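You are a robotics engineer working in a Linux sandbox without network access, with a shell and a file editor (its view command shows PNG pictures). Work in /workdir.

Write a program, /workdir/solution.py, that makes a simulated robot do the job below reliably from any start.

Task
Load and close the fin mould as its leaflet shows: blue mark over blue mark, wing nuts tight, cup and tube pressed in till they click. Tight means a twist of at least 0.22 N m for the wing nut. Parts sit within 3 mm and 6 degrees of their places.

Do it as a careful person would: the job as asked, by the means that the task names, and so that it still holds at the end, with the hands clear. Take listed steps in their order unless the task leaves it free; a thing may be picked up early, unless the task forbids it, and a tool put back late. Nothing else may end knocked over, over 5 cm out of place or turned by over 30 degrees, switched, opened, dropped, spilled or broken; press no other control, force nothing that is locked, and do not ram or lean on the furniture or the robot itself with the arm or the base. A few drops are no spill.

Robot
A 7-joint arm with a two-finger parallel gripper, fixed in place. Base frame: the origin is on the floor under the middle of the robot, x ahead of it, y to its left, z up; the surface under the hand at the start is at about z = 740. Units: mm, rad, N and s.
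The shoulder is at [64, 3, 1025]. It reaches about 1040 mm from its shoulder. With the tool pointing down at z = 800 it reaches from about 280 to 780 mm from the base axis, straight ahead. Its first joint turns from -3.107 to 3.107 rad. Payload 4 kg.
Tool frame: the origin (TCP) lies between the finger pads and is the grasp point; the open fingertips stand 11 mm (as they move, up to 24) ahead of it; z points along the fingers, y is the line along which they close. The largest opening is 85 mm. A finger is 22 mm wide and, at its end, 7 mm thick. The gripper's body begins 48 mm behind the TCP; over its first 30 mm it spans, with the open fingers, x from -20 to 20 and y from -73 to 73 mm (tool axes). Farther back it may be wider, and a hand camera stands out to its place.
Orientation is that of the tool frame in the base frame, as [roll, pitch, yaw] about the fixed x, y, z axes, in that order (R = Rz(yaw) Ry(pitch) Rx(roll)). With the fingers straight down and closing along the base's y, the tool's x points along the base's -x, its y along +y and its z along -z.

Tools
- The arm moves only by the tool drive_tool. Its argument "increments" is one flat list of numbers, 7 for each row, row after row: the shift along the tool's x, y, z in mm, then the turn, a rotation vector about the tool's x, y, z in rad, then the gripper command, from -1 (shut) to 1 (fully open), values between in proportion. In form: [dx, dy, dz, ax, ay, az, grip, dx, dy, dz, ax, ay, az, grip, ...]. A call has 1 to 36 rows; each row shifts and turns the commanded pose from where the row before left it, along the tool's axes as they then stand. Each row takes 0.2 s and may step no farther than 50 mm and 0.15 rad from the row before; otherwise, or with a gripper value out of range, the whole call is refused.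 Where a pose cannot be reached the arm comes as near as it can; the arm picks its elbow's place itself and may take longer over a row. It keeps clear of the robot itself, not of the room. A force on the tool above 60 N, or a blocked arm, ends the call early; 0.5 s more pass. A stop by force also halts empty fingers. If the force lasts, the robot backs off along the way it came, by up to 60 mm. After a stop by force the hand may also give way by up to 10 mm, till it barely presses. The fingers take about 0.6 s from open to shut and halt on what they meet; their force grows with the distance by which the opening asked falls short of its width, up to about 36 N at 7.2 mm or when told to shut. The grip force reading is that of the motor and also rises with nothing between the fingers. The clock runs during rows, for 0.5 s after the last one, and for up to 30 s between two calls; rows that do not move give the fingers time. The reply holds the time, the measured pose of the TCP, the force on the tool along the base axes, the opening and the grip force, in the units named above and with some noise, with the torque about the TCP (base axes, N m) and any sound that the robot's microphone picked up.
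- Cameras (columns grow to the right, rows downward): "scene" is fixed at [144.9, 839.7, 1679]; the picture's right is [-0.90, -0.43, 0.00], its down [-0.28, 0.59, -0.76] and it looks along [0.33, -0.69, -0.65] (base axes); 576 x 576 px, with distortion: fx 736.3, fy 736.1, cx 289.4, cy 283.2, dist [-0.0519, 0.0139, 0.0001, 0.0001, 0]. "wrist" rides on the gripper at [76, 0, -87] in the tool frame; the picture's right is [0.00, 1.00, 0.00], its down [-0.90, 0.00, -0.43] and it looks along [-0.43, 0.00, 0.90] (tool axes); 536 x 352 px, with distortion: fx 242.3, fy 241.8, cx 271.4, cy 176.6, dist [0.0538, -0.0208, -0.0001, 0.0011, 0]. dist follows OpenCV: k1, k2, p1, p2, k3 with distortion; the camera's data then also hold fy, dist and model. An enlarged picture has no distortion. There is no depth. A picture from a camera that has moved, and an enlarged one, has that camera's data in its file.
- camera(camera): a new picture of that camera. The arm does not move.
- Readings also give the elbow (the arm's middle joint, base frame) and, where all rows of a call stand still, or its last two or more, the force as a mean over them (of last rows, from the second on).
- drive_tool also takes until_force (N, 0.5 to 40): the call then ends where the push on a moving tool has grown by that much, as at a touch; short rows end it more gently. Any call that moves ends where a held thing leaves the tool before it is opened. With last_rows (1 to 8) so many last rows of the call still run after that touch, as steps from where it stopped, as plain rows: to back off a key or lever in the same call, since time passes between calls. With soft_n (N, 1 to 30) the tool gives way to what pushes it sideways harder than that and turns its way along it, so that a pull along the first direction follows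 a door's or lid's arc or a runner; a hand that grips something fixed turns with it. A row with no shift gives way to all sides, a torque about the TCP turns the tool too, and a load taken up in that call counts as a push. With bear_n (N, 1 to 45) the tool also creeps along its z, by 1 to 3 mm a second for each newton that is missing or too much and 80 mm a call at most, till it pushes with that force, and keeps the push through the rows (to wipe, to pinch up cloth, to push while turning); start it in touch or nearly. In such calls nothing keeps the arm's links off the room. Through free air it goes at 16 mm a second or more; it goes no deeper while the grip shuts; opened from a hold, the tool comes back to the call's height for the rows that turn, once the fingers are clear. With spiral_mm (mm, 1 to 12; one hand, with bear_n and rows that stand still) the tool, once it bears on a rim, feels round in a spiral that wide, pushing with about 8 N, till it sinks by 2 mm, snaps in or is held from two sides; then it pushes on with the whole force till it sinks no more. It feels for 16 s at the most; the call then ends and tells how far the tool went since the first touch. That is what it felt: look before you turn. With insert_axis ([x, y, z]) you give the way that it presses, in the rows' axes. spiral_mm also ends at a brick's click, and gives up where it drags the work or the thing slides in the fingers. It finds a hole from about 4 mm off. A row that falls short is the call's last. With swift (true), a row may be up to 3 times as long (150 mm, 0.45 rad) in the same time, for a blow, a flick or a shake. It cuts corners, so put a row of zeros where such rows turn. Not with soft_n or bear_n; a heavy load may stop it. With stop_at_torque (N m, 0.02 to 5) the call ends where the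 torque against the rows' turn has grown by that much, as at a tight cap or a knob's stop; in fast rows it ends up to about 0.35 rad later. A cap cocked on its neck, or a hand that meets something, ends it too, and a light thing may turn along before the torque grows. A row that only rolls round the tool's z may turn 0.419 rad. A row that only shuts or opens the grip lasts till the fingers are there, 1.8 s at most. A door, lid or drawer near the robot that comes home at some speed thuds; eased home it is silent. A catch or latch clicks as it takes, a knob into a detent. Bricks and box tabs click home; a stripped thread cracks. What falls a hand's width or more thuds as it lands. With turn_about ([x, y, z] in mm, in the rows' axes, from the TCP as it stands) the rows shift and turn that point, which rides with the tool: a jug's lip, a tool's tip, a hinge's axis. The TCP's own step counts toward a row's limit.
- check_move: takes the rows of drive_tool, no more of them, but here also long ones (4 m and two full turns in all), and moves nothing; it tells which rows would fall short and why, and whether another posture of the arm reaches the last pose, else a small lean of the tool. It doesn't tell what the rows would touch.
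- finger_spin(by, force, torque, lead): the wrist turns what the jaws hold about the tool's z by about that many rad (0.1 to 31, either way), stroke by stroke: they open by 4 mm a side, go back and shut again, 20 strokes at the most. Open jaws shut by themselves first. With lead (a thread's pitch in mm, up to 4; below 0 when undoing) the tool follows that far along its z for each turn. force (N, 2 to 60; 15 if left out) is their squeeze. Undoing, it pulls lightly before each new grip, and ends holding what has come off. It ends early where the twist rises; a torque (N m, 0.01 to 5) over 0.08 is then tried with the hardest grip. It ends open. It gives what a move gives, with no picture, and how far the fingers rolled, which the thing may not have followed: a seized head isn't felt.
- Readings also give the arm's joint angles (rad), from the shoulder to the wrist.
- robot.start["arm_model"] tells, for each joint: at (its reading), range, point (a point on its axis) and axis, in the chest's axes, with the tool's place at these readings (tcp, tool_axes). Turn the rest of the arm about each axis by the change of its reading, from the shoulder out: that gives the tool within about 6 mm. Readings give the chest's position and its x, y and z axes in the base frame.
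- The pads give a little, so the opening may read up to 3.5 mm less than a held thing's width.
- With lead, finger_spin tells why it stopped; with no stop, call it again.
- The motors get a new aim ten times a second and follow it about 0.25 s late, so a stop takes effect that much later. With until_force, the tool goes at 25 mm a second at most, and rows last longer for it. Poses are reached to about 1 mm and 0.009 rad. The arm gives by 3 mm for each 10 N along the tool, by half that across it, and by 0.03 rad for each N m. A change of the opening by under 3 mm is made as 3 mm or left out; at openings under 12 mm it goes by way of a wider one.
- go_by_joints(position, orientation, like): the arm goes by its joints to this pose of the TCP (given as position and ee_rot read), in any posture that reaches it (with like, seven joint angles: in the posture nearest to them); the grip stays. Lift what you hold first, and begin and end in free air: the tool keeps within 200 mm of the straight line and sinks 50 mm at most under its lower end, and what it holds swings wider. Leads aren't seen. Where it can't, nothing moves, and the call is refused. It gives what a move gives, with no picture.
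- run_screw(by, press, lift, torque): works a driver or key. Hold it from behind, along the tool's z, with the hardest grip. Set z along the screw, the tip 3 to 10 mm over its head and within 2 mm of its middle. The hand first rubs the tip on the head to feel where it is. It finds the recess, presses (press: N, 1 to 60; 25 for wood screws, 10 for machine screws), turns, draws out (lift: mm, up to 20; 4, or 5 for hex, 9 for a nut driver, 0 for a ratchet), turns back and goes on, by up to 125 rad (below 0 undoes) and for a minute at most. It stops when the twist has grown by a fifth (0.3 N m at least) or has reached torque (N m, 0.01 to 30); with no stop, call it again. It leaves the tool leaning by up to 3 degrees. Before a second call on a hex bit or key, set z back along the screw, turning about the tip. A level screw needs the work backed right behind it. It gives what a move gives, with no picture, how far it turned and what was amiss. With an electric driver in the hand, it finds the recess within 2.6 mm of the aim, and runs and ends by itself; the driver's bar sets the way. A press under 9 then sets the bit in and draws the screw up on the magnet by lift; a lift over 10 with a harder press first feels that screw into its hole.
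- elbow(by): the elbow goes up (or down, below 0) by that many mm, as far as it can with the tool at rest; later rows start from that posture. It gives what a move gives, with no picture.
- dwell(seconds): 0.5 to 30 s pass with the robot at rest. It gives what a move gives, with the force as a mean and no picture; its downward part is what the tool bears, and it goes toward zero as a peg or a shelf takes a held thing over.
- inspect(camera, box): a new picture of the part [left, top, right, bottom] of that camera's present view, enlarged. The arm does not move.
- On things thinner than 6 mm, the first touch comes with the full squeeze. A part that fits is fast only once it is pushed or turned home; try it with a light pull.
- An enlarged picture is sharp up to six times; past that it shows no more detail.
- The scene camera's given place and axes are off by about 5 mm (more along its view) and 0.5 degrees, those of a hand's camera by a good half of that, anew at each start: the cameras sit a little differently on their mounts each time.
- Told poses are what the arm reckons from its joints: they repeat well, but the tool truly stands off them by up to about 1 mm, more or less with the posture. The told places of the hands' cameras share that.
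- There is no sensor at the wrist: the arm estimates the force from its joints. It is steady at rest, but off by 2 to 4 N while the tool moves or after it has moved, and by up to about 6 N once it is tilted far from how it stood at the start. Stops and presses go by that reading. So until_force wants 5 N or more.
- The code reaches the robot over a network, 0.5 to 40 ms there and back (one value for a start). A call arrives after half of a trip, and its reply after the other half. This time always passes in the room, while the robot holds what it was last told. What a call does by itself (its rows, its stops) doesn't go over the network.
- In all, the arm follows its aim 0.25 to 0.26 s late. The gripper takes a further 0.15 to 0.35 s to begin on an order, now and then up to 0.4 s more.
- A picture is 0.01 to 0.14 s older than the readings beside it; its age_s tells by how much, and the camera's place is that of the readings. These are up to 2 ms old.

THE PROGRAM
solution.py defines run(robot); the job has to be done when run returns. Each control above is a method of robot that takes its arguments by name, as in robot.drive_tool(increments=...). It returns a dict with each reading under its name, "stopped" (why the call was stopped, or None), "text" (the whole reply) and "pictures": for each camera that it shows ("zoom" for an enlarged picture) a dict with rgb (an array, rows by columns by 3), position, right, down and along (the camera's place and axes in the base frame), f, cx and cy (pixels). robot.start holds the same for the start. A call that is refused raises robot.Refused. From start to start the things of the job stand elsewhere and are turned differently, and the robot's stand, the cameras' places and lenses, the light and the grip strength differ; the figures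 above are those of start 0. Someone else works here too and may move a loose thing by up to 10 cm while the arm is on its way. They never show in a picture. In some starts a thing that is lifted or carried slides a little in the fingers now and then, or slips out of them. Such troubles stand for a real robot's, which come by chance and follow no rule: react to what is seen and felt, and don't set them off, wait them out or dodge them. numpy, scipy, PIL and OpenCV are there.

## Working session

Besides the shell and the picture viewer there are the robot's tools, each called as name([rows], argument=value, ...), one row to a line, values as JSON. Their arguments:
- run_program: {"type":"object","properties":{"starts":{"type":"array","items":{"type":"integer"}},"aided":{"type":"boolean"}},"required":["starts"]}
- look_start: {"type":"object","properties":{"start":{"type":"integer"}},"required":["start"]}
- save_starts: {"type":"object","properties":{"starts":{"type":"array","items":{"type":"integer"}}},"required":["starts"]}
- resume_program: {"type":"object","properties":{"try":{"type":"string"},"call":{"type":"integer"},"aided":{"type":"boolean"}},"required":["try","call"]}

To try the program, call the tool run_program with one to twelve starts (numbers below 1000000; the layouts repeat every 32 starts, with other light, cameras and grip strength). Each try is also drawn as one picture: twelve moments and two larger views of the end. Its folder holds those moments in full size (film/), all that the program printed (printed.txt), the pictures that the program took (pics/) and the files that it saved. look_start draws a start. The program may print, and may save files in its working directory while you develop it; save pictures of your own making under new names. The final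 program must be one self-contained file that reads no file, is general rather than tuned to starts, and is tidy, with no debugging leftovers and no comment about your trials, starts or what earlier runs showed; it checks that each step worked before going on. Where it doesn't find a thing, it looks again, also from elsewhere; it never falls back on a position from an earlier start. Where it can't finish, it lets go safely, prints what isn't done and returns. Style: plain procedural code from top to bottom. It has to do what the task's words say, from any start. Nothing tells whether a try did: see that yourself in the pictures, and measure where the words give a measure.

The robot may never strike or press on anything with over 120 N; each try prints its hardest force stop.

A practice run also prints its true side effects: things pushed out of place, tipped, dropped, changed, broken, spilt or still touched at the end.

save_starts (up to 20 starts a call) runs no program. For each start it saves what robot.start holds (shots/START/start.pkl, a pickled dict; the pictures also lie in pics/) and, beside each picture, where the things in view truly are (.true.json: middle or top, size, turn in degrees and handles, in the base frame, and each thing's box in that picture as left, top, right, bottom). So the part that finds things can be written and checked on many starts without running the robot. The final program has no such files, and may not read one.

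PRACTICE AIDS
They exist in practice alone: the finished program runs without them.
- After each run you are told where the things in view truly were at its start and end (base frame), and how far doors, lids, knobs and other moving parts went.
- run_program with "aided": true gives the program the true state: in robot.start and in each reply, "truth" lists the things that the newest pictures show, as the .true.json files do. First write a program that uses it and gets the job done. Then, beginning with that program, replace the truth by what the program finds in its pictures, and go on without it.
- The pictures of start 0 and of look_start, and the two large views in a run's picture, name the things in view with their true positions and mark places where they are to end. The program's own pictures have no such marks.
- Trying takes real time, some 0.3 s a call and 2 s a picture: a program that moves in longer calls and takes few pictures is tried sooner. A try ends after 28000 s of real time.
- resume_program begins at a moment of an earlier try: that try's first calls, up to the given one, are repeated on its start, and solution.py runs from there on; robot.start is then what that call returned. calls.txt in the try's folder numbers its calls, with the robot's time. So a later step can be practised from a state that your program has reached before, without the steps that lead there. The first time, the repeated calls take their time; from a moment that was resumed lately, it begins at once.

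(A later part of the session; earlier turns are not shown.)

```bash
cd /workdir && cat src/c_fit.py src/d_world.py
```

```text
# ---------------------------------------------------------------- pictures and fitting

OPPONENT = np.array([[0.33, 0.33, 0.33], [1.9, -1.9, 0], [0.95, 0.95, -1.9]], np.float32)


def make_view(picture, tool, width, held=()):
    """A picture with its camera, and with the fingers and held thing that hide parts of it."""
    fingers = shape([block(*box) + block(*[(-1, 1)] * 3) for box in hand_boxes(width)[:9]])
    return Bag(rgb=picture['rgb'], told=tool @ lens.nominal, f=picture['f'],
               centre=np.array([picture['cx'], picture['cy']]), size=np.array(picture['rgb'].shape[1::-1]),
               screens=[(fingers, tool), *held], masks={})


@lru_cache(14)
def tones(view):
    """Brightness as a share of the light round about, and two colour differences as shares of brightness."""
    image = cv2.GaussianBlur(cv2.transform(view.rgb.astype(np.float32), OPPONENT), (0, 0), 1.0)
    light = image[..., 0]
    return image / np.dstack([cv2.blur(light, (61, 61)) + 20, light + 25, light + 25])


def camera_of(view):
    return view.told @ lens.mount


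def project(view, points):
    seen = apply(inv(camera_of(view)), points)
    return view.centre + view.f * lens.scale * seen[..., :2] / np.maximum(seen[..., 2:], 1)


def cast(view, pixels, z):
    """Where the rays through these pixels meet the level z."""
    C = camera_of(view)
    flat = (np.asarray(pixels, float) - view.centre) / (view.f * lens.scale)
    rays = flat @ C[:3, :2].T + C[:3, 2]
    return C[:3, 3] + rays * (z - C[2, 3]) / rays[..., 2:]


def within(view, pixels, border=3):
    return ((pixels > border) & (pixels < view.size - 1 - border)).all(-1)


def pixels_per_mm(view, point):
    return view.f / max(apply(inv(view.told), point)[2], 50)


def sample(image, pixels):
    return cv2.remap(image, pixels.astype(np.float32), None, cv2.INTER_LINEAR, borderMode=cv2.BORDER_REPLICATE)


def hidden(eye, points, screens):
    """Which points lie behind or inside any solid of the screens."""
    gone = np.zeros(len(points), bool)
    for form, T in screens:
        back = inv(T)
        start, ends = apply(back, eye), apply(back, points)
        for planes in form.planes:
            a = planes[:, :3] @ start + planes[:, 3] + 0.15
            b = ends @ planes[:, :3].T + planes[:, 3] + 0.15
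            crossing = a / np.where(a == b, 1e-9, a - b)
            enter = np.where(a > b, crossing, 0).max(1)
            leave = np.where(a < b, crossing, 2).min(1)
            gone |= (enter < leave) & (norm(ends - start) * (1 - enter) > 2.5)
    return gone


def edges(form, T, view, screens=()):
    """Points on the edges that a shape at T shows in the view, and the edges' normals there."""
    eye = camera_of(view)[:3, 3]
    lines = list(form.marks)
    for solid in form.solids:
        hull = cv2.convexHull(project(view, apply(T, solid)).astype(np.float32), returnPoints=False)
        lines.append(along(solid[hull.ravel()], form.spacing))
    points = apply(T, np.vstack([line[0] for line in lines]))
    ways = np.vstack([line[1] for line in lines]) @ T[:3, :3].T
    pixels = project(view, points)
    normals = unit(project(view, points + 0.1 * ways) - pixels)[:, ::-1] * (1, -1)
    shown = within(view, pixels)
    shown[shown] = ~hidden(eye, points[shown], [(form, T), *view.screens, *screens])
    return points[shown], normals[shown]


@lru_cache(24)
def edge_field(view, blur):
    """Strength (0 to 1) and doubled direction of the colour edges, seen at this scale in pixels."""
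    smooth = cv2.GaussianBlur(tones(view), (0, 0), blur) if blur > 1 else tones(view)
    right, down = (cv2.Sobel(smooth, -1, *order, ksize=1, scale=blur / 2) for order in ((1, 0), (0, 1)))
    xx, yy, xy = (np.einsum('ijk,ijk->ij', a, b) for a, b in ((right, right), (down, down), (right, down)))
    return np.dstack([xx - yy, 2 * xy]) / (xx + yy + 0.025 ** 2)[..., None]


def agreement(form, T, views, shifts, blur, screens=()):
    """How well the pictures show the shape's edges (about 0 to 1), for each shift of T."""
    total, count = np.zeros(len(shifts)), 0
    for view in views:
        points, normals = edges(form, T, view, screens)
        if len(points):
            field = edge_field(view, max(1.0, round(2 * blur * pixels_per_mm(view, points[0])) / 2))
            doubled = np.stack([normals[:, 0] ** 2 - normals[:, 1] ** 2, 2 * normals.prod(1)], 1)
            total += np.einsum('spc,pc->s', sample(field, project(view, points + shifts[:, None])), doubled)
            count += len(points)
    return total / (count + 10)


def quality(form, T, views, screens=()):
    return agreement(form, T, views, np.zeros((1, 3)), 0.35, screens)[0]


def slide_search(form, guesses, views, reach, step, screens=()):
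    """Each guess, slid sideways to where it agrees best with the pictures; the best come first."""
    line = np.arange(-reach, reach + step / 2, step)
    shifts = block(line, line, [0])
    found = []
    for T in guesses:
        scores = agreement(form, T, views, shifts, 0.6 * step, screens) - 0.004 * norm(shifts)
        found.append((scores.max(), pose(shifts[scores.argmax()]) @ T))
    return [T for _, T in sorted(found, key=lambda item: -item[0])]


def snap(view, points, normals, window):
    """Offset in pixels from each point to the nearest strong edge along its normal, and a weight."""
    reach = max(window * pixels_per_mm(view, points[0]), 2.0)
    steps = np.linspace(-reach, reach, 2 * int(min(reach, 12) * 2) + 1)
    lines = project(view, points)[:, None] + steps[None, :, None] * normals[:, None]
    half = normals[:, None] * max(0.75, reach / 12)
    slope = norm(sample(tones(view), lines + half) - sample(tones(view), lines - half))
    peaks = (slope[:, 1:-1] >= slope[:, :-2]) & (slope[:, 1:-1] > slope[:, 2:])
    best = (peaks * np.sqrt(slope[:, 1:-1]) * np.exp(-(steps[1:-1] / reach) ** 2)).argmax(1)
    rows = np.arange(len(points))
    a, b, c = (slope[rows, best + k] for k in range(3))
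    offset = steps[best + 1] + (steps[1] - steps[0]) * (a - c) / np.minimum(2 * (a - 2 * b + c), -1e-6)
    return offset, peaks[rows, best] * b ** 2 / (b ** 2 + 0.06 ** 2)


def refine(form, T, views, leeway, windows=(2, 1.2, 0.7, 0.5), screens=(), axes=np.eye(3), calibrate=False):
    """Fit the pose T of a shape to the pictures.

    leeway tells how far it may be off along and about the axes.
    With calibrate, the camera's mount and focal length are fitted too.
    """
    pivot = pose(apply(T, form.middle))
    pivot[:3, :3] = np.transpose(axes)
    leeway = np.array([*leeway, *([4, 4, 4, 0.01, 0.01, 0.01, 0.01] if calibrate else [])]) + 1e-6
    mount, scale = lens.mount, lens.scale

    def motion(x):
        if calibrate:
            lens.mount, lens.scale = mount @ pose(x[6:9], x[9:12]), scale * (1 + x[12])
        return pivot @ pose(x[:3], x[3:6]) @ inv(pivot)

    x = np.zeros(len(leeway))
    for window in windows:
        M = motion(x)
        pairs = []
        for view in views:
            points, normals = edges(form, M @ T, view, screens)
            if len(points):
                offset, weight = snap(view, points, normals, window)
                goal = project(view, points) + offset[:, None] * normals
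                pairs.append((view, apply(inv(M), points), normals / pixels_per_mm(view, points[0]), goal, weight))
        if not pairs:
            break

        def misses(x):
            M = motion(x)
            return np.concatenate([((project(view, apply(M, points)) - goal) * normals).sum(1)
                                   for view, points, normals, goal, _ in pairs])

        weight = np.concatenate([pair[4] for pair in pairs])
        miss = misses(x)
        slopes = np.stack([misses(x + nudge) - miss for nudge in np.diag(leeway * 1e-3)], 1) * 1e3
        step = np.zeros(len(x))
        for _ in range(5):
            trust = weight / (1 + ((miss + slopes @ step) / (0.4 * window)) ** 2) / 0.6 ** 2
            step = -np.linalg.solve(slopes.T * trust @ slopes + np.eye(len(x)), slopes.T @ (trust * miss) + x / leeway)
        x = x + step * leeway
    return motion(x) @ T


# ---------------------------------------------------------------- what stands where

MAP_CORNER, MAP_SIZE = np.array([50, -750]), np.array([1100, 1500])


def mould_kind():
    return 'closed' if any(step.kind == 'top' for step in world.done) else 'base'


def seated():
    """The parts that sit in the mould, each as (shape, pose)."""
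    return [(SHAPES[step.kind], world.mould @ step.seat) for step in world.done if step.kind != 'top']


def scenery(skip=None):
    """Everything known but the one thing to skip, each as (shape, pose)."""
    body = SHAPES['closed' if mould_kind() == 'closed' else 'hollow']
    mould = [] if world.mould is None else [(body, world.mould), *seated()]
    return mould + world.leaflet + world.obstacles + [(SHAPES[t.kind], t.T) for t in world.loose if t is not skip]


def around(T, form, skip=None):
    """The known things that are near enough to hide a part of this one."""
    middle = apply(T, form.middle)
    return [(other, at) for other, at in scenery(skip)
            if norm(apply(at, other.middle) - middle) < other.radius + form.radius + 40]


def height_map(things):
    """The height of the highest thing over each square millimetre of the bench."""
    heights = np.full(MAP_SIZE, BENCH, np.float32)
    for form, T in things:
        for solid, planes in zip(form.solids, form.planes):
            corners = apply(T, solid)
            outline = cv2.convexHull((corners[:, :2] - MAP_CORNER).round().astype(np.int32))[:, 0]
            low = np.clip(outline.min(0), 0, MAP_SIZE - 1)
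            inside = np.zeros(np.clip(outline.max(0) + 1, low + 1, MAP_SIZE) - low, np.uint8)
            cv2.fillConvexPoly(inside, np.ascontiguousarray((outline - low)[:, ::-1], np.int32), 1)
            cells = np.argwhere(inside) + low
            roofs = planes @ inv(T)
            roofs = roofs[roofs[:, 2] > 0.2]
            z = -((cells + MAP_CORNER) @ roofs[:, :2].T + roofs[:, 3]) / roofs[:, 2]
            z = np.clip(z.min(1), corners[:, 2].min(), corners[:, 2].max())
            heights[tuple(cells.T)] = np.maximum(heights[tuple(cells.T)], z)
    return heights


def widened(heights, margin):
    return cv2.dilate(heights, cv2.getStructuringElement(cv2.MORPH_ELLIPSE, (2 * margin + 1,) * 2))


def height_at(heights, points):
    cells = np.clip((points[..., :2] - MAP_CORNER + 0.5).astype(int), 0, MAP_SIZE - 1)
    return heights[cells[..., 0], cells[..., 1]]


def headroom(heights, poses, points):
    """For each pose, how far the points that ride on it could sink before they meet something."""
    batches = (apply(some, points) for some in np.array_split(poses, len(poses) * len(points) // 100000 + 1))
    return np.concatenate([(placed[..., 2] - height_at(heights, placed)).min(-1) for placed in batches])


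# ---------------------------------------------------------------- finding things

def turns(count, tilt=np.eye(4), full=2 * np.pi):
    return [spin(full * i / count) @ tilt for i in range(count)]


def flips(*angles):
    return [spin(angle + half) for angle in angles for half in (0, np.pi)]


def looks(count, colour, areas, anchor, least, standing, lying=()):
    """count: how many the job has. colour, areas (square mm), anchor: the patch that gives one away, and
    where on it that lies. least: the quality that a true fit has. standing, lying: the ways that it rests.
    """
    return Bag(count=count, colour=colour, areas=areas, anchor=anchor, least=least, standing=standing, lying=lying)


LOOKS = {
    'base': looks(1, 'blue', (150, 800), (-45, -46.5, FACE), 0.55, flips(-0.05, 0, 0.05)),
    'closed': looks(1, 'blue', (150, 800), (-45, -46.5, LID), 0.55, flips(-0.05, 0, 0.05)),
    'top': looks(1, 'blue', (150, 800), (-45, -46.5, 18), 0.58, flips(-0.05, 0, 0.05)),
    'core': looks(1, 'green', (3000, 9000), (37, 5, 17), 0.58, flips(*np.linspace(-0.25, 0, 6))),
    'cup': looks(1, 'red', (400, 2200), (0, 0, 22), 0.6, turns(1),
                 turns(24, lean(1.35)) + turns(24, lean(1.57)) + turns(24, lean(1.8))),
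    'tube': looks(1, 'grey', (40, 1100), (0, 0, 38), 0.5, turns(1), turns(36, lean(np.pi / 2))),
    'nut': looks(2, 'grey', (90, 1000), (0, 0, 7), 0.42, turns(12, full=np.pi), turns(24, pose(turn=(2.06, 0, 0)))),
    'bush': looks(2, 'brass', (25, 420), (0, 0, 15), 0.52, turns(1), turns(12, lean(np.pi / 2), np.pi)),
    'dowel': looks(2, 'grey', (14, 420), (0, 0, 35), 0.44, turns(1), turns(18, lean(np.pi / 2), np.pi)),
}


def colour_mask(view, colour):
    if not view.masks:
        logs = np.log(cv2.GaussianBlur(view.rgb.astype(np.float32), (0, 0), 0.8) + 8)
        a, b = logs[..., 0] - logs[..., 1], logs[..., 1] - logs[..., 2]
        ground = cv2.medianBlur(np.clip(128 + 100 * (a + b), 0, 255).astype(np.uint8), 81) / 100 - 1.28
        pale = (abs(a) < 0.1) & (abs(b) < 0.14)
        view.masks.update(blue=(a < -0.3) & (b < -0.33), green=(a < -0.07) & (b > 0.13),
                          red=(a > 0.62) & (b < a - 0.45), brass=(b > 0.42) & (b > a + 0.3),
                          pale=pale, grey=pale & (abs(a + b - ground) > 0.11))
    return cv2.morphologyEx(view.masks[colour].astype(np.uint8), cv2.MORPH_OPEN, np.ones((2, 2), np.uint8))


def patches(views, colour, smallest, largest):
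    """Patches of a colour on the bench; those seen most steeply come first."""
    found = []
    for view in views:
        for contour in cv2.findContours(colour_mask(view, colour), cv2.RETR_EXTERNAL, cv2.CHAIN_APPROX_NONE)[0]:
            outline = cast(view, contour[:, 0], BENCH)
            moments = cv2.moments(cv2.convexHull(outline[:, :2].astype(np.float32)))
            if smallest < moments['m00'] < largest:
                place = np.array([moments['m10'] / moments['m00'], moments['m01'] / moments['m00'], BENCH])
                found.append(Bag(view=view, outline=outline, place=place, pixel=project(view, place),
                                 way=np.arctan2(2 * moments['mu11'], moments['mu20'] - moments['mu02']) / 2))
    return sorted(found, key=lambda patch: norm(patch.place - patch.view.told[:3, 3]))


def filling(kind, T, views):
    """How much more of its colour the pictures show inside the thing's outline than just outside."""
    shares = []
    for view in views:
        pixels = project(view, apply(T, SHAPES[kind].corners))
        if within(view, pixels).all():
            outline = along(cv2.convexHull(pixels.astype(np.float32))[:, 0], 2)[0]
            rings = outline.mean(0) + np.multiply.outer((0.3, 0.6, 1.6), outline - outline.mean(0))
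            shares.append(sample(colour_mask(view, LOOKS[kind].colour), rings).mean(1) @ (0.5, 0.5, -1))
    return np.mean(shares or [0])


def find_leaflet(views):
    """The leaflet, as a wedge that leans back from the first long sharp border of its white."""
    points = np.zeros((0, 3))
    for patch in patches(views, 'pale', 3000, np.inf):
        sharp = norm(sample(edge_field(patch.view, 1.5), project(patch.view, patch.outline)[None])[0]) > 0.6
        points = np.vstack([points, patch.outline[sharp]])
    points = points[(points[:, 0] > 550) & (abs(points[:, 1] - 50) < 400)]
    lines = []
    for angle in np.arange(-0.6, 0.6, 0.015):
        local = apply(spin(-angle), points)
        for offset in np.unique(local[:, 0] // 4) * 4:
            run = np.unique(local[abs(local[:, 0] - offset) < 4, 1] // 5) * 5
            if len(run) >= 16:
                run = max((run[(run >= first) & (run < first + 430)] for first in run), key=len)
                lines.append(Bag(length=len(run), angle=angle, offset=offset, ends=np.percentile(run, (2, 98))))
    if not lines:
        return []
    longest = max(lines, key=lambda line: line.length)
    foot = min((line for line in lines if line.angle == longest.angle and line.length > 0.6 * longest.length),
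               key=lambda line: line.offset)
    spare = max(15, 435 - np.ptp(foot.ends))
    wedge = [(x, y, z) for x, z in ((0, 0), (0, 8), (125, 270), (200, 0)) for y in foot.ends + (-spare, spare)]
    return [(shape([np.array(wedge)]), spin(foot.angle) @ pose((foot.offset, 0, BENCH)))]


def rested(form, turn, floor):
    """The shape, turned so, with its lowest point on that floor."""
    return pose((0, 0, floor - apply(turn, form.corners)[:, 2].min())) @ turn


def upright(T):
    return T[2, 2] > 0.999


def best_fit(kind, guesses, views, reach, step, screens=(), slack=0.0):
    """The best of the guesses, fitted to the pictures, and its quality."""
    form = SHAPES[kind]
    middle = apply(guesses[0], form.middle)
    views = [v for v in views if within(v, project(v, middle), -0.5 * form.radius * pixels_per_mm(v, middle))]
    corners = apply(guesses[0], form.corners)
    views.sort(key=lambda view: norm(middle - view.told[:3, 3]) - 500 * within(view, project(view, corners)).mean())
    pair = views[:1] + [view for view in views if norm(view.told[:3, 3] - views[0].told[:3, 3]) > 20][:1]
    fits = []
    for T in slide_search(form, guesses, pair, reach, step, screens)[:6 if kind == 'cup' else 3]:
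        leeway = (3, 3, slack, 0, 0, 0.1) if upright(T) else (3, 3, 2 + slack, 0.1, 0.1, 0.1)
        windows = (6, 4, 2, 1.2, 0.8) if form.radius > 50 else (2.5, 1.5, 1, 0.6)
        T = refine(form, T, views, leeway, windows, screens)
        fits.append((quality(form, T, views, screens), T))
    return max(fits, key=lambda fit: fit[0])


def covered(patch, flat_too):
    """Whether a known thing explains the patch. Large flat ones may be left out, since parts can lie on them."""
    things = [(Bag(planes=[planes for solid, planes in zip(form.solids, form.planes)
                           if flat_too or np.ptp(solid, axis=0).max() < 60]), T) for form, T in scenery()]
    return hidden(camera_of(patch.view)[:3, 3], patch.place[None], things + world.leaflet)[0]


def floors_under(patch, heights, rise):
    """The levels on which a thing may rest whose point, so high over them, shows in the patch."""
    levels = BENCH + np.array([0, 12, 17.5, FLOOR, FACE, LID])[:, None]
    spots = cast(patch.view, patch.pixel, levels + rise)
    near = height_at(heights, spots[:, None] + block((-4, 4), (-4, 4), [0]))
    return levels[(abs(near - levels) < 2).any(1), 0]


def search(kind, views, lying=False, floor=None, slack=0.0):
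    """(quality, pose) of all that may be such a thing on that floor, or else on whatever is under it."""
    sort, form = LOOKS[kind], SHAPES[kind]
    ways, anchor = (sort.lying, form.middle) if lying else (sort.standing, sort.anchor)
    reach, step = (21, 3) if form.radius > 50 else (7.5, 1.5)
    heights = height_map(scenery())
    found, tried = [], []
    for patch in patches(views, sort.colour, *sort.areas) if ways else []:
        if covered(patch, floor == BENCH):
            continue
        rests = [rested(form, spin(patch.way) @ way, 0) for way in ways]
        for level in [floor] if floor else floors_under(patch, heights, apply(rests[0], anchor)[2]):
            points = [apply(T, anchor) for T in rests]
            spots = [cast(patch.view, patch.pixel, level + point[2]) for point in points]
            if spots[0][0] > 260 and all(norm(spots[0] - other) > 5 for other in tried):
                tried.append(spots[0])
                guesses = [pose(spot - point) @ T for spot, point, T in zip(spots, points, rests)]
                found.append(best_fit(kind, guesses, views, reach, step, around(guesses[0], form), slack))
    return [fit for fit in found if fit[0] > 0.25]
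```

```bash
cd /workdir && cat src/e_arm.py
```

```text
# ---------------------------------------------------------------- moving the arm

DOWN = pose(turn=(np.pi, 0, 0))
STILL = [0.0] * 6


def note(reply):
    arm.reply, arm.width = reply, reply['grip_width']
    arm.tool = pose(reply['position'])
    arm.tool[:3, :3] = Rotation.from_euler('xyz', reply['ee_rot']).as_matrix()
    heard = ''.join(line for line in reply['text'].splitlines() if line.startswith('heard'))
    arm.clicked |= 'snap' in heard or 'click' in heard


def drive(rows, **guards):
    """Run the rows; tell whether one of the guards stopped them."""
    for first in range(0, len(rows), 36):
        increments = [float(value) for row in rows[first:first + 36] for value in (*row, arm.grip)]
        note(arm.robot.drive_tool(increments=increments, **guards))
        stop = arm.reply['stopped']
        if arm.held and ('left the tool' in (stop or '') or arm.width < arm.held.width - 4):
            kind, arm.held = arm.held.kind, None
            raise Trouble(f'the {kind} slipped out of the fingers')
        if stop and not guards:
            raise Trouble(stop)
        if stop:
            return True
    return False


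def set_opening(width):
    arm.grip = float(np.clip(width / 42.5 - 1, -1, 1))


def jaws(width):
    set_opening(width)
    drive([STILL])


def raised(T, by):
    return pose(UP * by) @ T


def rows_through(poses, step, turn_step=0.14):
    rows = []
    for A, B in zip(poses, poses[1:]):
        change = inv(A) @ B
        shift, turn = change[:3, 3], turn_of(change)
        count = int(max(norm(shift) / step, norm(turn) / turn_step)) + 1
        rows += [[*apply(pose(turn=-turn * i / count), shift / count), *turn / count] for i in range(count)]
    return rows


def glide(goal, step=12, **guards):
    return drive(rows_through([arm.tool, goal], step) + [STILL] * (not guards), **guards)


def off_by(goal):
    """How far the tool is from the goal, in mm at the fingers."""
    change = inv(arm.tool) @ goal
    return norm(change[:3, 3]) + 60 * norm(turn_of(change))


def settle(goal, tolerance=0.6):
    for _ in range(4):
        if off_by(goal) < tolerance:
            break
        glide(goal)


def lower(distance, force, step=3):
    """Go straight down till something pushes back; tell whether it did."""
    return glide(raised(arm.tool, -distance), step, until_force=force)


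def posture(poses):
    """With the elbow up: the wrist's distance from the shoulder, its bend and its roll."""
    forward = poses[..., :3, 2]
    line = poses[..., :3, 3] - arm.hand * forward - arm.shoulder
    stretch, way = norm(line), unit(line)
    cosine = np.clip((arm.fore ** 2 + stretch ** 2 - arm.upper ** 2) / (2 * arm.fore * stretch), -1, 1)[..., None]
    forearm = cosine * way - np.sqrt(1 - cosine ** 2) * np.cross(way, unit(np.cross(UP, way)))
    hinge = np.cross(forearm, forward)
    roll = np.arctan2((hinge * poses[..., :3, 0]).sum(-1), -(hinge * poses[..., :3, 1]).sum(-1))
    return stretch, np.arctan2(norm(hinge), (forearm * forward).sum(-1)), roll


def swing(a, b):
    """The least turn that takes direction a to direction b."""
    axis = np.cross(a, b)
    return unit(axis) * np.arctan2(norm(axis), a @ b)


def sweep(A, B, step):
    """Poses from A to B: the wrist goes straight and rolls the way that keeps it off its stops."""
    tilt = swing(A[:3, 2], B[:3, 2])
    twist = bearing((inv(pose(turn=tilt) @ A) @ B)[:3, 0])
    start, end = (apply(T, (0, 0, -arm.hand)) for T in (A, B))
    options = []
    for twist in (twist, twist - np.copysign(2 * np.pi, twist)):
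        count = int(max(norm(end - start) / step, abs(twist) / 0.13, norm(tilt) / 0.08)) + 2
        poses = []
        for share in np.linspace(0, 1, count):
            T = pose(turn=tilt * share) @ A @ spin(twist * share)
            T[:3, 3] = start + (end - start) * share + arm.hand * T[:3, 2]
            poses.append(T)
        _, bend, roll = posture(np.array(poses))
        roll = np.unwrap(roll)
        roll += 2 * np.pi * np.round((arm.reply['joint angles'][6] - roll[0]) / (2 * np.pi))
        options.append((abs(roll[-1]), bend.min(), np.array(poses)))
    return min(options, key=lambda option: option[0])[1:]


def hand_points(width):
    points = []
    for i, box in enumerate(hand_boxes(width)):
        spacing = 6 if i < 8 and i % 4 < 2 else 12 if i < 9 else 24
        grid = block(*(np.linspace(*ends, int(np.ceil(np.ptp(ends) / spacing)) + 1) for ends in box))
        points.append(grid[np.any([np.isin(grid[:, k], box[k]) for k in range(3)], 0)])
    return np.vstack(points)


def load_points():
    if not arm.held:
        return np.zeros((0, 3))
    form = SHAPES[arm.held.kind]
    foot = form.solids[0].min(0), form.solids[0].max(0)
    sole = block(*(np.arange(foot[0][k], foot[1][k], 12) for k in (0, 1)), [foot[0][2]])
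    return apply(arm.held.T, np.vstack([form.corners, sole[:len(sole) * (form.radius > 50)]]))


def route(goal):
    """Rows to the goal that pass just over everything on the way."""
    step = 22 if arm.held else 40
    bend, poses = sweep(arm.tool, goal, step)
    if bend < 0.3:
        middle = poses[len(poses) // 2]
        middle = about(middle[:3, 3], pose(turn=swing(middle[:3, 2], -UP))) @ middle
        poses = np.concatenate([sweep(arm.tool, middle, step)[1], sweep(middle, goal, step)[1][1:]])
    heights = np.maximum(widened(height_map(scenery()), 12) + 9, BENCH + 24)
    points = np.vstack([hand_points(arm.width), hand_points(42.5 * (arm.grip + 1)), load_points()])
    need = np.maximum(0, -headroom(heights, poses, points))
    index = np.arange(len(poses))
    lifts = (need - 0.7 * step * np.maximum(0, abs(index[:, None] - index) - 1)).max(1)
    poses = [raised(T, lift) for T, lift in zip(poses, lifts)]
    rise = rows_through([arm.tool, poses[0]], 12) + [STILL] if lifts[0] > 0.5 else []
    sink = [STILL] + rows_through([poses[-1], goal], 10) if lifts[-1] > 0.5 else []
    return rise + rows_through(poses, 1.2 * step) + sink + [STILL]


def unwind():
    """Go to a plain posture, elbow up, high over the middle of the bench."""
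    home = np.array([520, 0, BENCH + 260])
    glide(raised(arm.tool, max(0, BENCH + 200 - arm.tool[2, 3])), 30)
    glide(pose((min(0, 600 - arm.tool[0, 3]), 0, 0)) @ arm.tool, 30)
    note(arm.robot.go_by_joints(position=home.tolist(), orientation=[np.pi, 0, np.pi / 2],
                                like=[0, 0.4, 0, 1.5, 0, 1.2, 1.5]))


def travel(goal):
    if arm.reply['joint angles'][5] < 0 and not arm.held:
        unwind()
    drive(route(goal))
    if off_by(goal) > 8:
        unwind()
        drive(route(goal))
    if off_by(goal) > 8:
        raise Trouble('the arm fell short of a pose')


# ---------------------------------------------------------------- planning grips and views

def strain(poses, roll=None):
    """How awkward the poses are for the arm; endless where it cannot take them and rise from them."""
    stretch, bend, rolls = posture(poses)
    farthest, sharpest = np.maximum((stretch, bend), posture(raised(poses, 55))[:2])
    limit = arm.upper + arm.fore - 7
    tilt = np.arccos(np.clip(-poses[..., 2, 2], -1, 1))
    cost = (tilt / 0.8) ** 2 + np.maximum(0, farthest - limit + 25) / 40
    cost += np.maximum(0, 0.6 - bend) + 3 * np.maximum(0, sharpest - 1.75)
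    if roll is None:
        cost += 0.4 * (rolls / 2.7) ** 6 + 0.04 * abs(rolls - arm.reply['joint angles'][6])
    else:
        cost += 0.5 * abs(rolls - roll)
    able = (farthest < limit) & (stretch > 255) & (bend > 0.35) & (sharpest < 1.97) & (abs(rolls) < 2.7)
    return np.where(able & (tilt < 1.2), cost, np.inf)


def danger_maps(things):
    """Height maps with growing margins, each with the price of coming into it."""
    heights = height_map(things)
    return [(widened(heights, margin), price) for margin, price in ((2, np.inf), (5, 0.8), (10, 0.3))]


def pose_costs(poses, widths, maps, roll=None):
    """Strain, plus a price for coming near things with the hand at these openings."""
    cost = strain(poses, roll)
    points = np.vstack([hand_points(width) for width in widths])
    for some, (heights, price) in [(points[::15], maps[0])] + [(points, entry) for entry in maps]:
        left = np.isfinite(cost)
        if left.any():
            cost[left] += np.where(headroom(heights, poses[left], some) < 0.9, price, 0)
    return cost


def grip_choices(point, width, ways, pads, price=0.0, most=105):
    """Tool poses in a part's frame that put the point at each (across, depth) of the pads.

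    The hand tilts about the pads by up to the most, in degrees.
    """
    choices = [(pose(point) @ way @ DOWN @ lean(tilt) @ pose((-across, 0, depth - tip(width))),
                price + 0.08 * abs(across) + 1.2 / depth)
               for way, tilt, (across, depth) in product(ways, np.radians(np.arange(-most, most + 1, 7.5)), pads)]
    return Bag(width=width, poses=np.array([T for T, _ in choices]), prices=np.array([p for _, p in choices]))


def end_to_end(length, depth):
    """Grips on the two ends of a lying round part."""
    ways = [pose(turn=(side * np.pi / 2, 0, 0)) for side in (-1, 1)]
    return grip_choices((0, 0, length / 2), length, ways, [(across, depth) for across in (0, -9.5, 9.5)], 2.0, 0)


SHALLOW = [(0, 4), (-5, 4), (5, 4), (-8, 3), (8, 3)]
CORNER = [(-8.5, 2.3), (8.5, 2.3)]
DEEP = [(0, 12), (0, 7), (-5, 7), (5, 7)]
GRIPS = {
    'dowel': [grip_choices((0, 0, 29), 10, turns(1), DEEP + SHALLOW + CORNER), end_to_end(36, 3)],
    'bush': [grip_choices((0, 0, z), 14, turns(1), SHALLOW, price) for z, price in ((13.5, 0), (9, 0.3))]
    + [end_to_end(17, 5)],
    'core': [grip_choices((x, 0, 13.5), 56, turns(2), SHALLOW, price, 30) for x, price in ((28, 0), (12, 0.5))],
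    'top': [grip_choices((2, 0, 36), 18, turns(2), DEEP, most=15)],
    'nut': [grip_choices((0, 0, 8.5), 15, turns(2), SHALLOW),
            grip_choices((0, 0, 15), 42, flips(np.pi / 2), DEEP + SHALLOW + CORNER, 1.0, 165)],
    'cup': [grip_choices((0, 0, 26), 31.6, turns(1), DEEP + SHALLOW[:1]), end_to_end(40, 11)],
    'tube': [grip_choices((0, 0, z), 13, turns(1), DEEP + SHALLOW, price) for z, price in ((40, 0), (45, 0.2))]
    + [end_to_end(50, 4)],
}
ROUND = ('dowel', 'bush', 'cup', 'tube')
SELF_RIGHTING = {'bush': [lean(-0.35), lean(0.35)], 'nut': [pose(turn=(side * 0.6, 0, 0)) for side in (-1, 1)]}


def grip_tables(thing, starts, goals, straight):
    """For each sort of grip and opening, the costs of its grips at each start and at each goal."""
    for grips in GRIPS[thing.kind][:1 if straight else None]:
        able = np.isfinite(strain(starts[:, None] @ grips.poses)).any(0)
        able &= (grips.poses[:, 2, 2] < -0.9999) | (not straight)
        tools = goals[:, None] @ grips.poses[able]
        places = pose_costs(tools, (grips.width, grips.width + 8), thing.there, 2.0 if straight else None)
        places += grips.prices[able] + np.maximum(0, -0.6 * tools[..., 2, 0])
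        useful = np.isfinite(places).any(0)
        poses = grips.poses[able][useful]
        for gap, price in ((14, 0), (7, 0.6), (3, 1.5)) if useful.any() else ():
            picks = pose_costs(starts[:, None] @ poses, (grips.width, grips.width + gap), thing.here) + price
            yield Bag(poses=poses, width=grips.width, opening=grips.width + gap, picks=picks, places=places[:, useful])


def alike(kind, T, count):
    """The pose, and those that look the same since the part is round or has two like ends."""
    if kind not in ROUND:
        return T[None]
    if abs(T[2, 2]) > 0.98:
        poses = T @ np.array(turns(count))
    else:
        poses = T @ spin(bearing(T[2, :3])) @ np.array(turns(4))
    if kind in ('dowel', 'bush') and not upright(T):
        poses = np.concatenate([poses, poses @ about(SHAPES[kind].middle, DOWN)])
    return poses


def plan(thing, goals, straight=False, onward=0.0):
    """The cheapest way to take the thing and bring it to one of the goals, each with its onward cost.

    straight asks for the fingers along the part's axis, with the wrist wound back for screwing.
    """
    starts = alike(thing.kind, thing.T, 24)
    best = Bag(cost=np.inf)
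    for table in grip_tables(thing, starts, goals, straight):
        places = table.places + np.reshape(onward, (-1, 1))
        total = table.picks.min(0) + places.min(0)
        k = total.argmin()
        if total[k] < best.cost:
            best = Bag(cost=total[k], grip=table.poses[k], width=table.width, opening=table.opening,
                       start=starts[table.picks[:, k].argmin()], goal=goals[places[:, k].argmin()])
    return best


def handy_places(thing, ways):
    """The thing, turned in these ways, on a few spots of free bench at an easy reach."""
    form = SHAPES[thing.kind]
    room = cv2.distanceTransform((height_map(scenery(thing)) <= BENCH).astype(np.uint8), cv2.DIST_L2, 5)
    spots = block(np.arange(430, 660, 15), np.arange(-260, 400, 15), [BENCH])
    worth = np.minimum(height_at(room, spots), form.radius + 70) - 0.03 * norm(spots - thing.T[:3, 3])
    poses = []
    for _ in range(4):
        spot = spots[worth.argmax()]
        if not poses or height_at(room, spot) > form.radius + 15:
            rests = [rested(form, way, BENCH) for way in ways]
            poses += [pose((spot - apply(T, form.middle)) * (1, 1, 0)) @ T for T in rests]
        worth[norm(spots - spot) < 70] = -np.inf
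    return np.array(poses)


def plan_via(thing, places, goals, straight=False):
    """The cheapest way to put the thing at one of the places, from where it is to go on to a goal."""
    starts = np.concatenate([alike(thing.kind, T, 2) for T in places])
    onward = np.full(len(places), 99.0)
    for table in grip_tables(thing, starts, goals, straight):
        onward = np.minimum(onward, (table.picks + table.places.min(0)).reshape(len(places), -1).min(1))
    good = onward < onward.min() + 0.6
    stops = [alike(thing.kind, T, 1) for T in places[good]]
    if thing.kind in SELF_RIGHTING and upright(places[0]) and not upright(thing.T):
        stops = [[rested(SHAPES[thing.kind], T @ tilt, BENCH) for tilt in SELF_RIGHTING[thing.kind]]
                 for T in places[good]]
    return plan(thing, np.concatenate(stops), onward=np.repeat(onward[good] + 0.5, len(stops[0])))


def plan_move(thing, goals, straight, bias):
    """A way to a goal; where that, with the bias, costs much, maybe one to a handier place first."""
    form = SHAPES[thing.kind]
    thing.here = thing.there = danger_maps(scenery(thing))
    if thing.kind in ('top', 'nut'):
        thing.here = danger_maps(scenery(thing) + [(Bag(solids=form.solids[:1], planes=form.planes[:1]), thing.T)])
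    ways = [plan(thing, goals, straight, bias)]
    standing = handy_places(thing, turns(24))
    if ways[0].cost > 3.2:
        ways.append(plan_via(thing, standing, goals, straight))
    if min(way.cost for way in ways) > 4.2 and not upright(thing.T):
        ways.append(plan_via(thing, handy_places(thing, turns(12, thing.T)), standing[::2]))
    way = min(ways, key=lambda way: way.cost)
    if way.cost > 50:
        raise Trouble(f'no way to bring the {thing.kind} to the mould')
    way.direct = way is ways[0]
    return way


def vantage(point, sight):
    """An easy tool pose from which the camera has the point at these coordinates of its own."""
    seen = apply(lens.nominal, sight)
    poses = np.array([pose(point) @ spin(angle) @ DOWN @ lean(tilt) @ pose(-seen)
                      for angle, tilt in product(round_about(24), (0, -0.25, 0.25, -0.5, 0.5))])
    costs = pose_costs(raised(poses, -15), [arm.width], danger_maps(scenery()))
    if not np.isfinite(costs.min()):
        raise Trouble('no place to look from')
    return poses[costs.argmin()]
```

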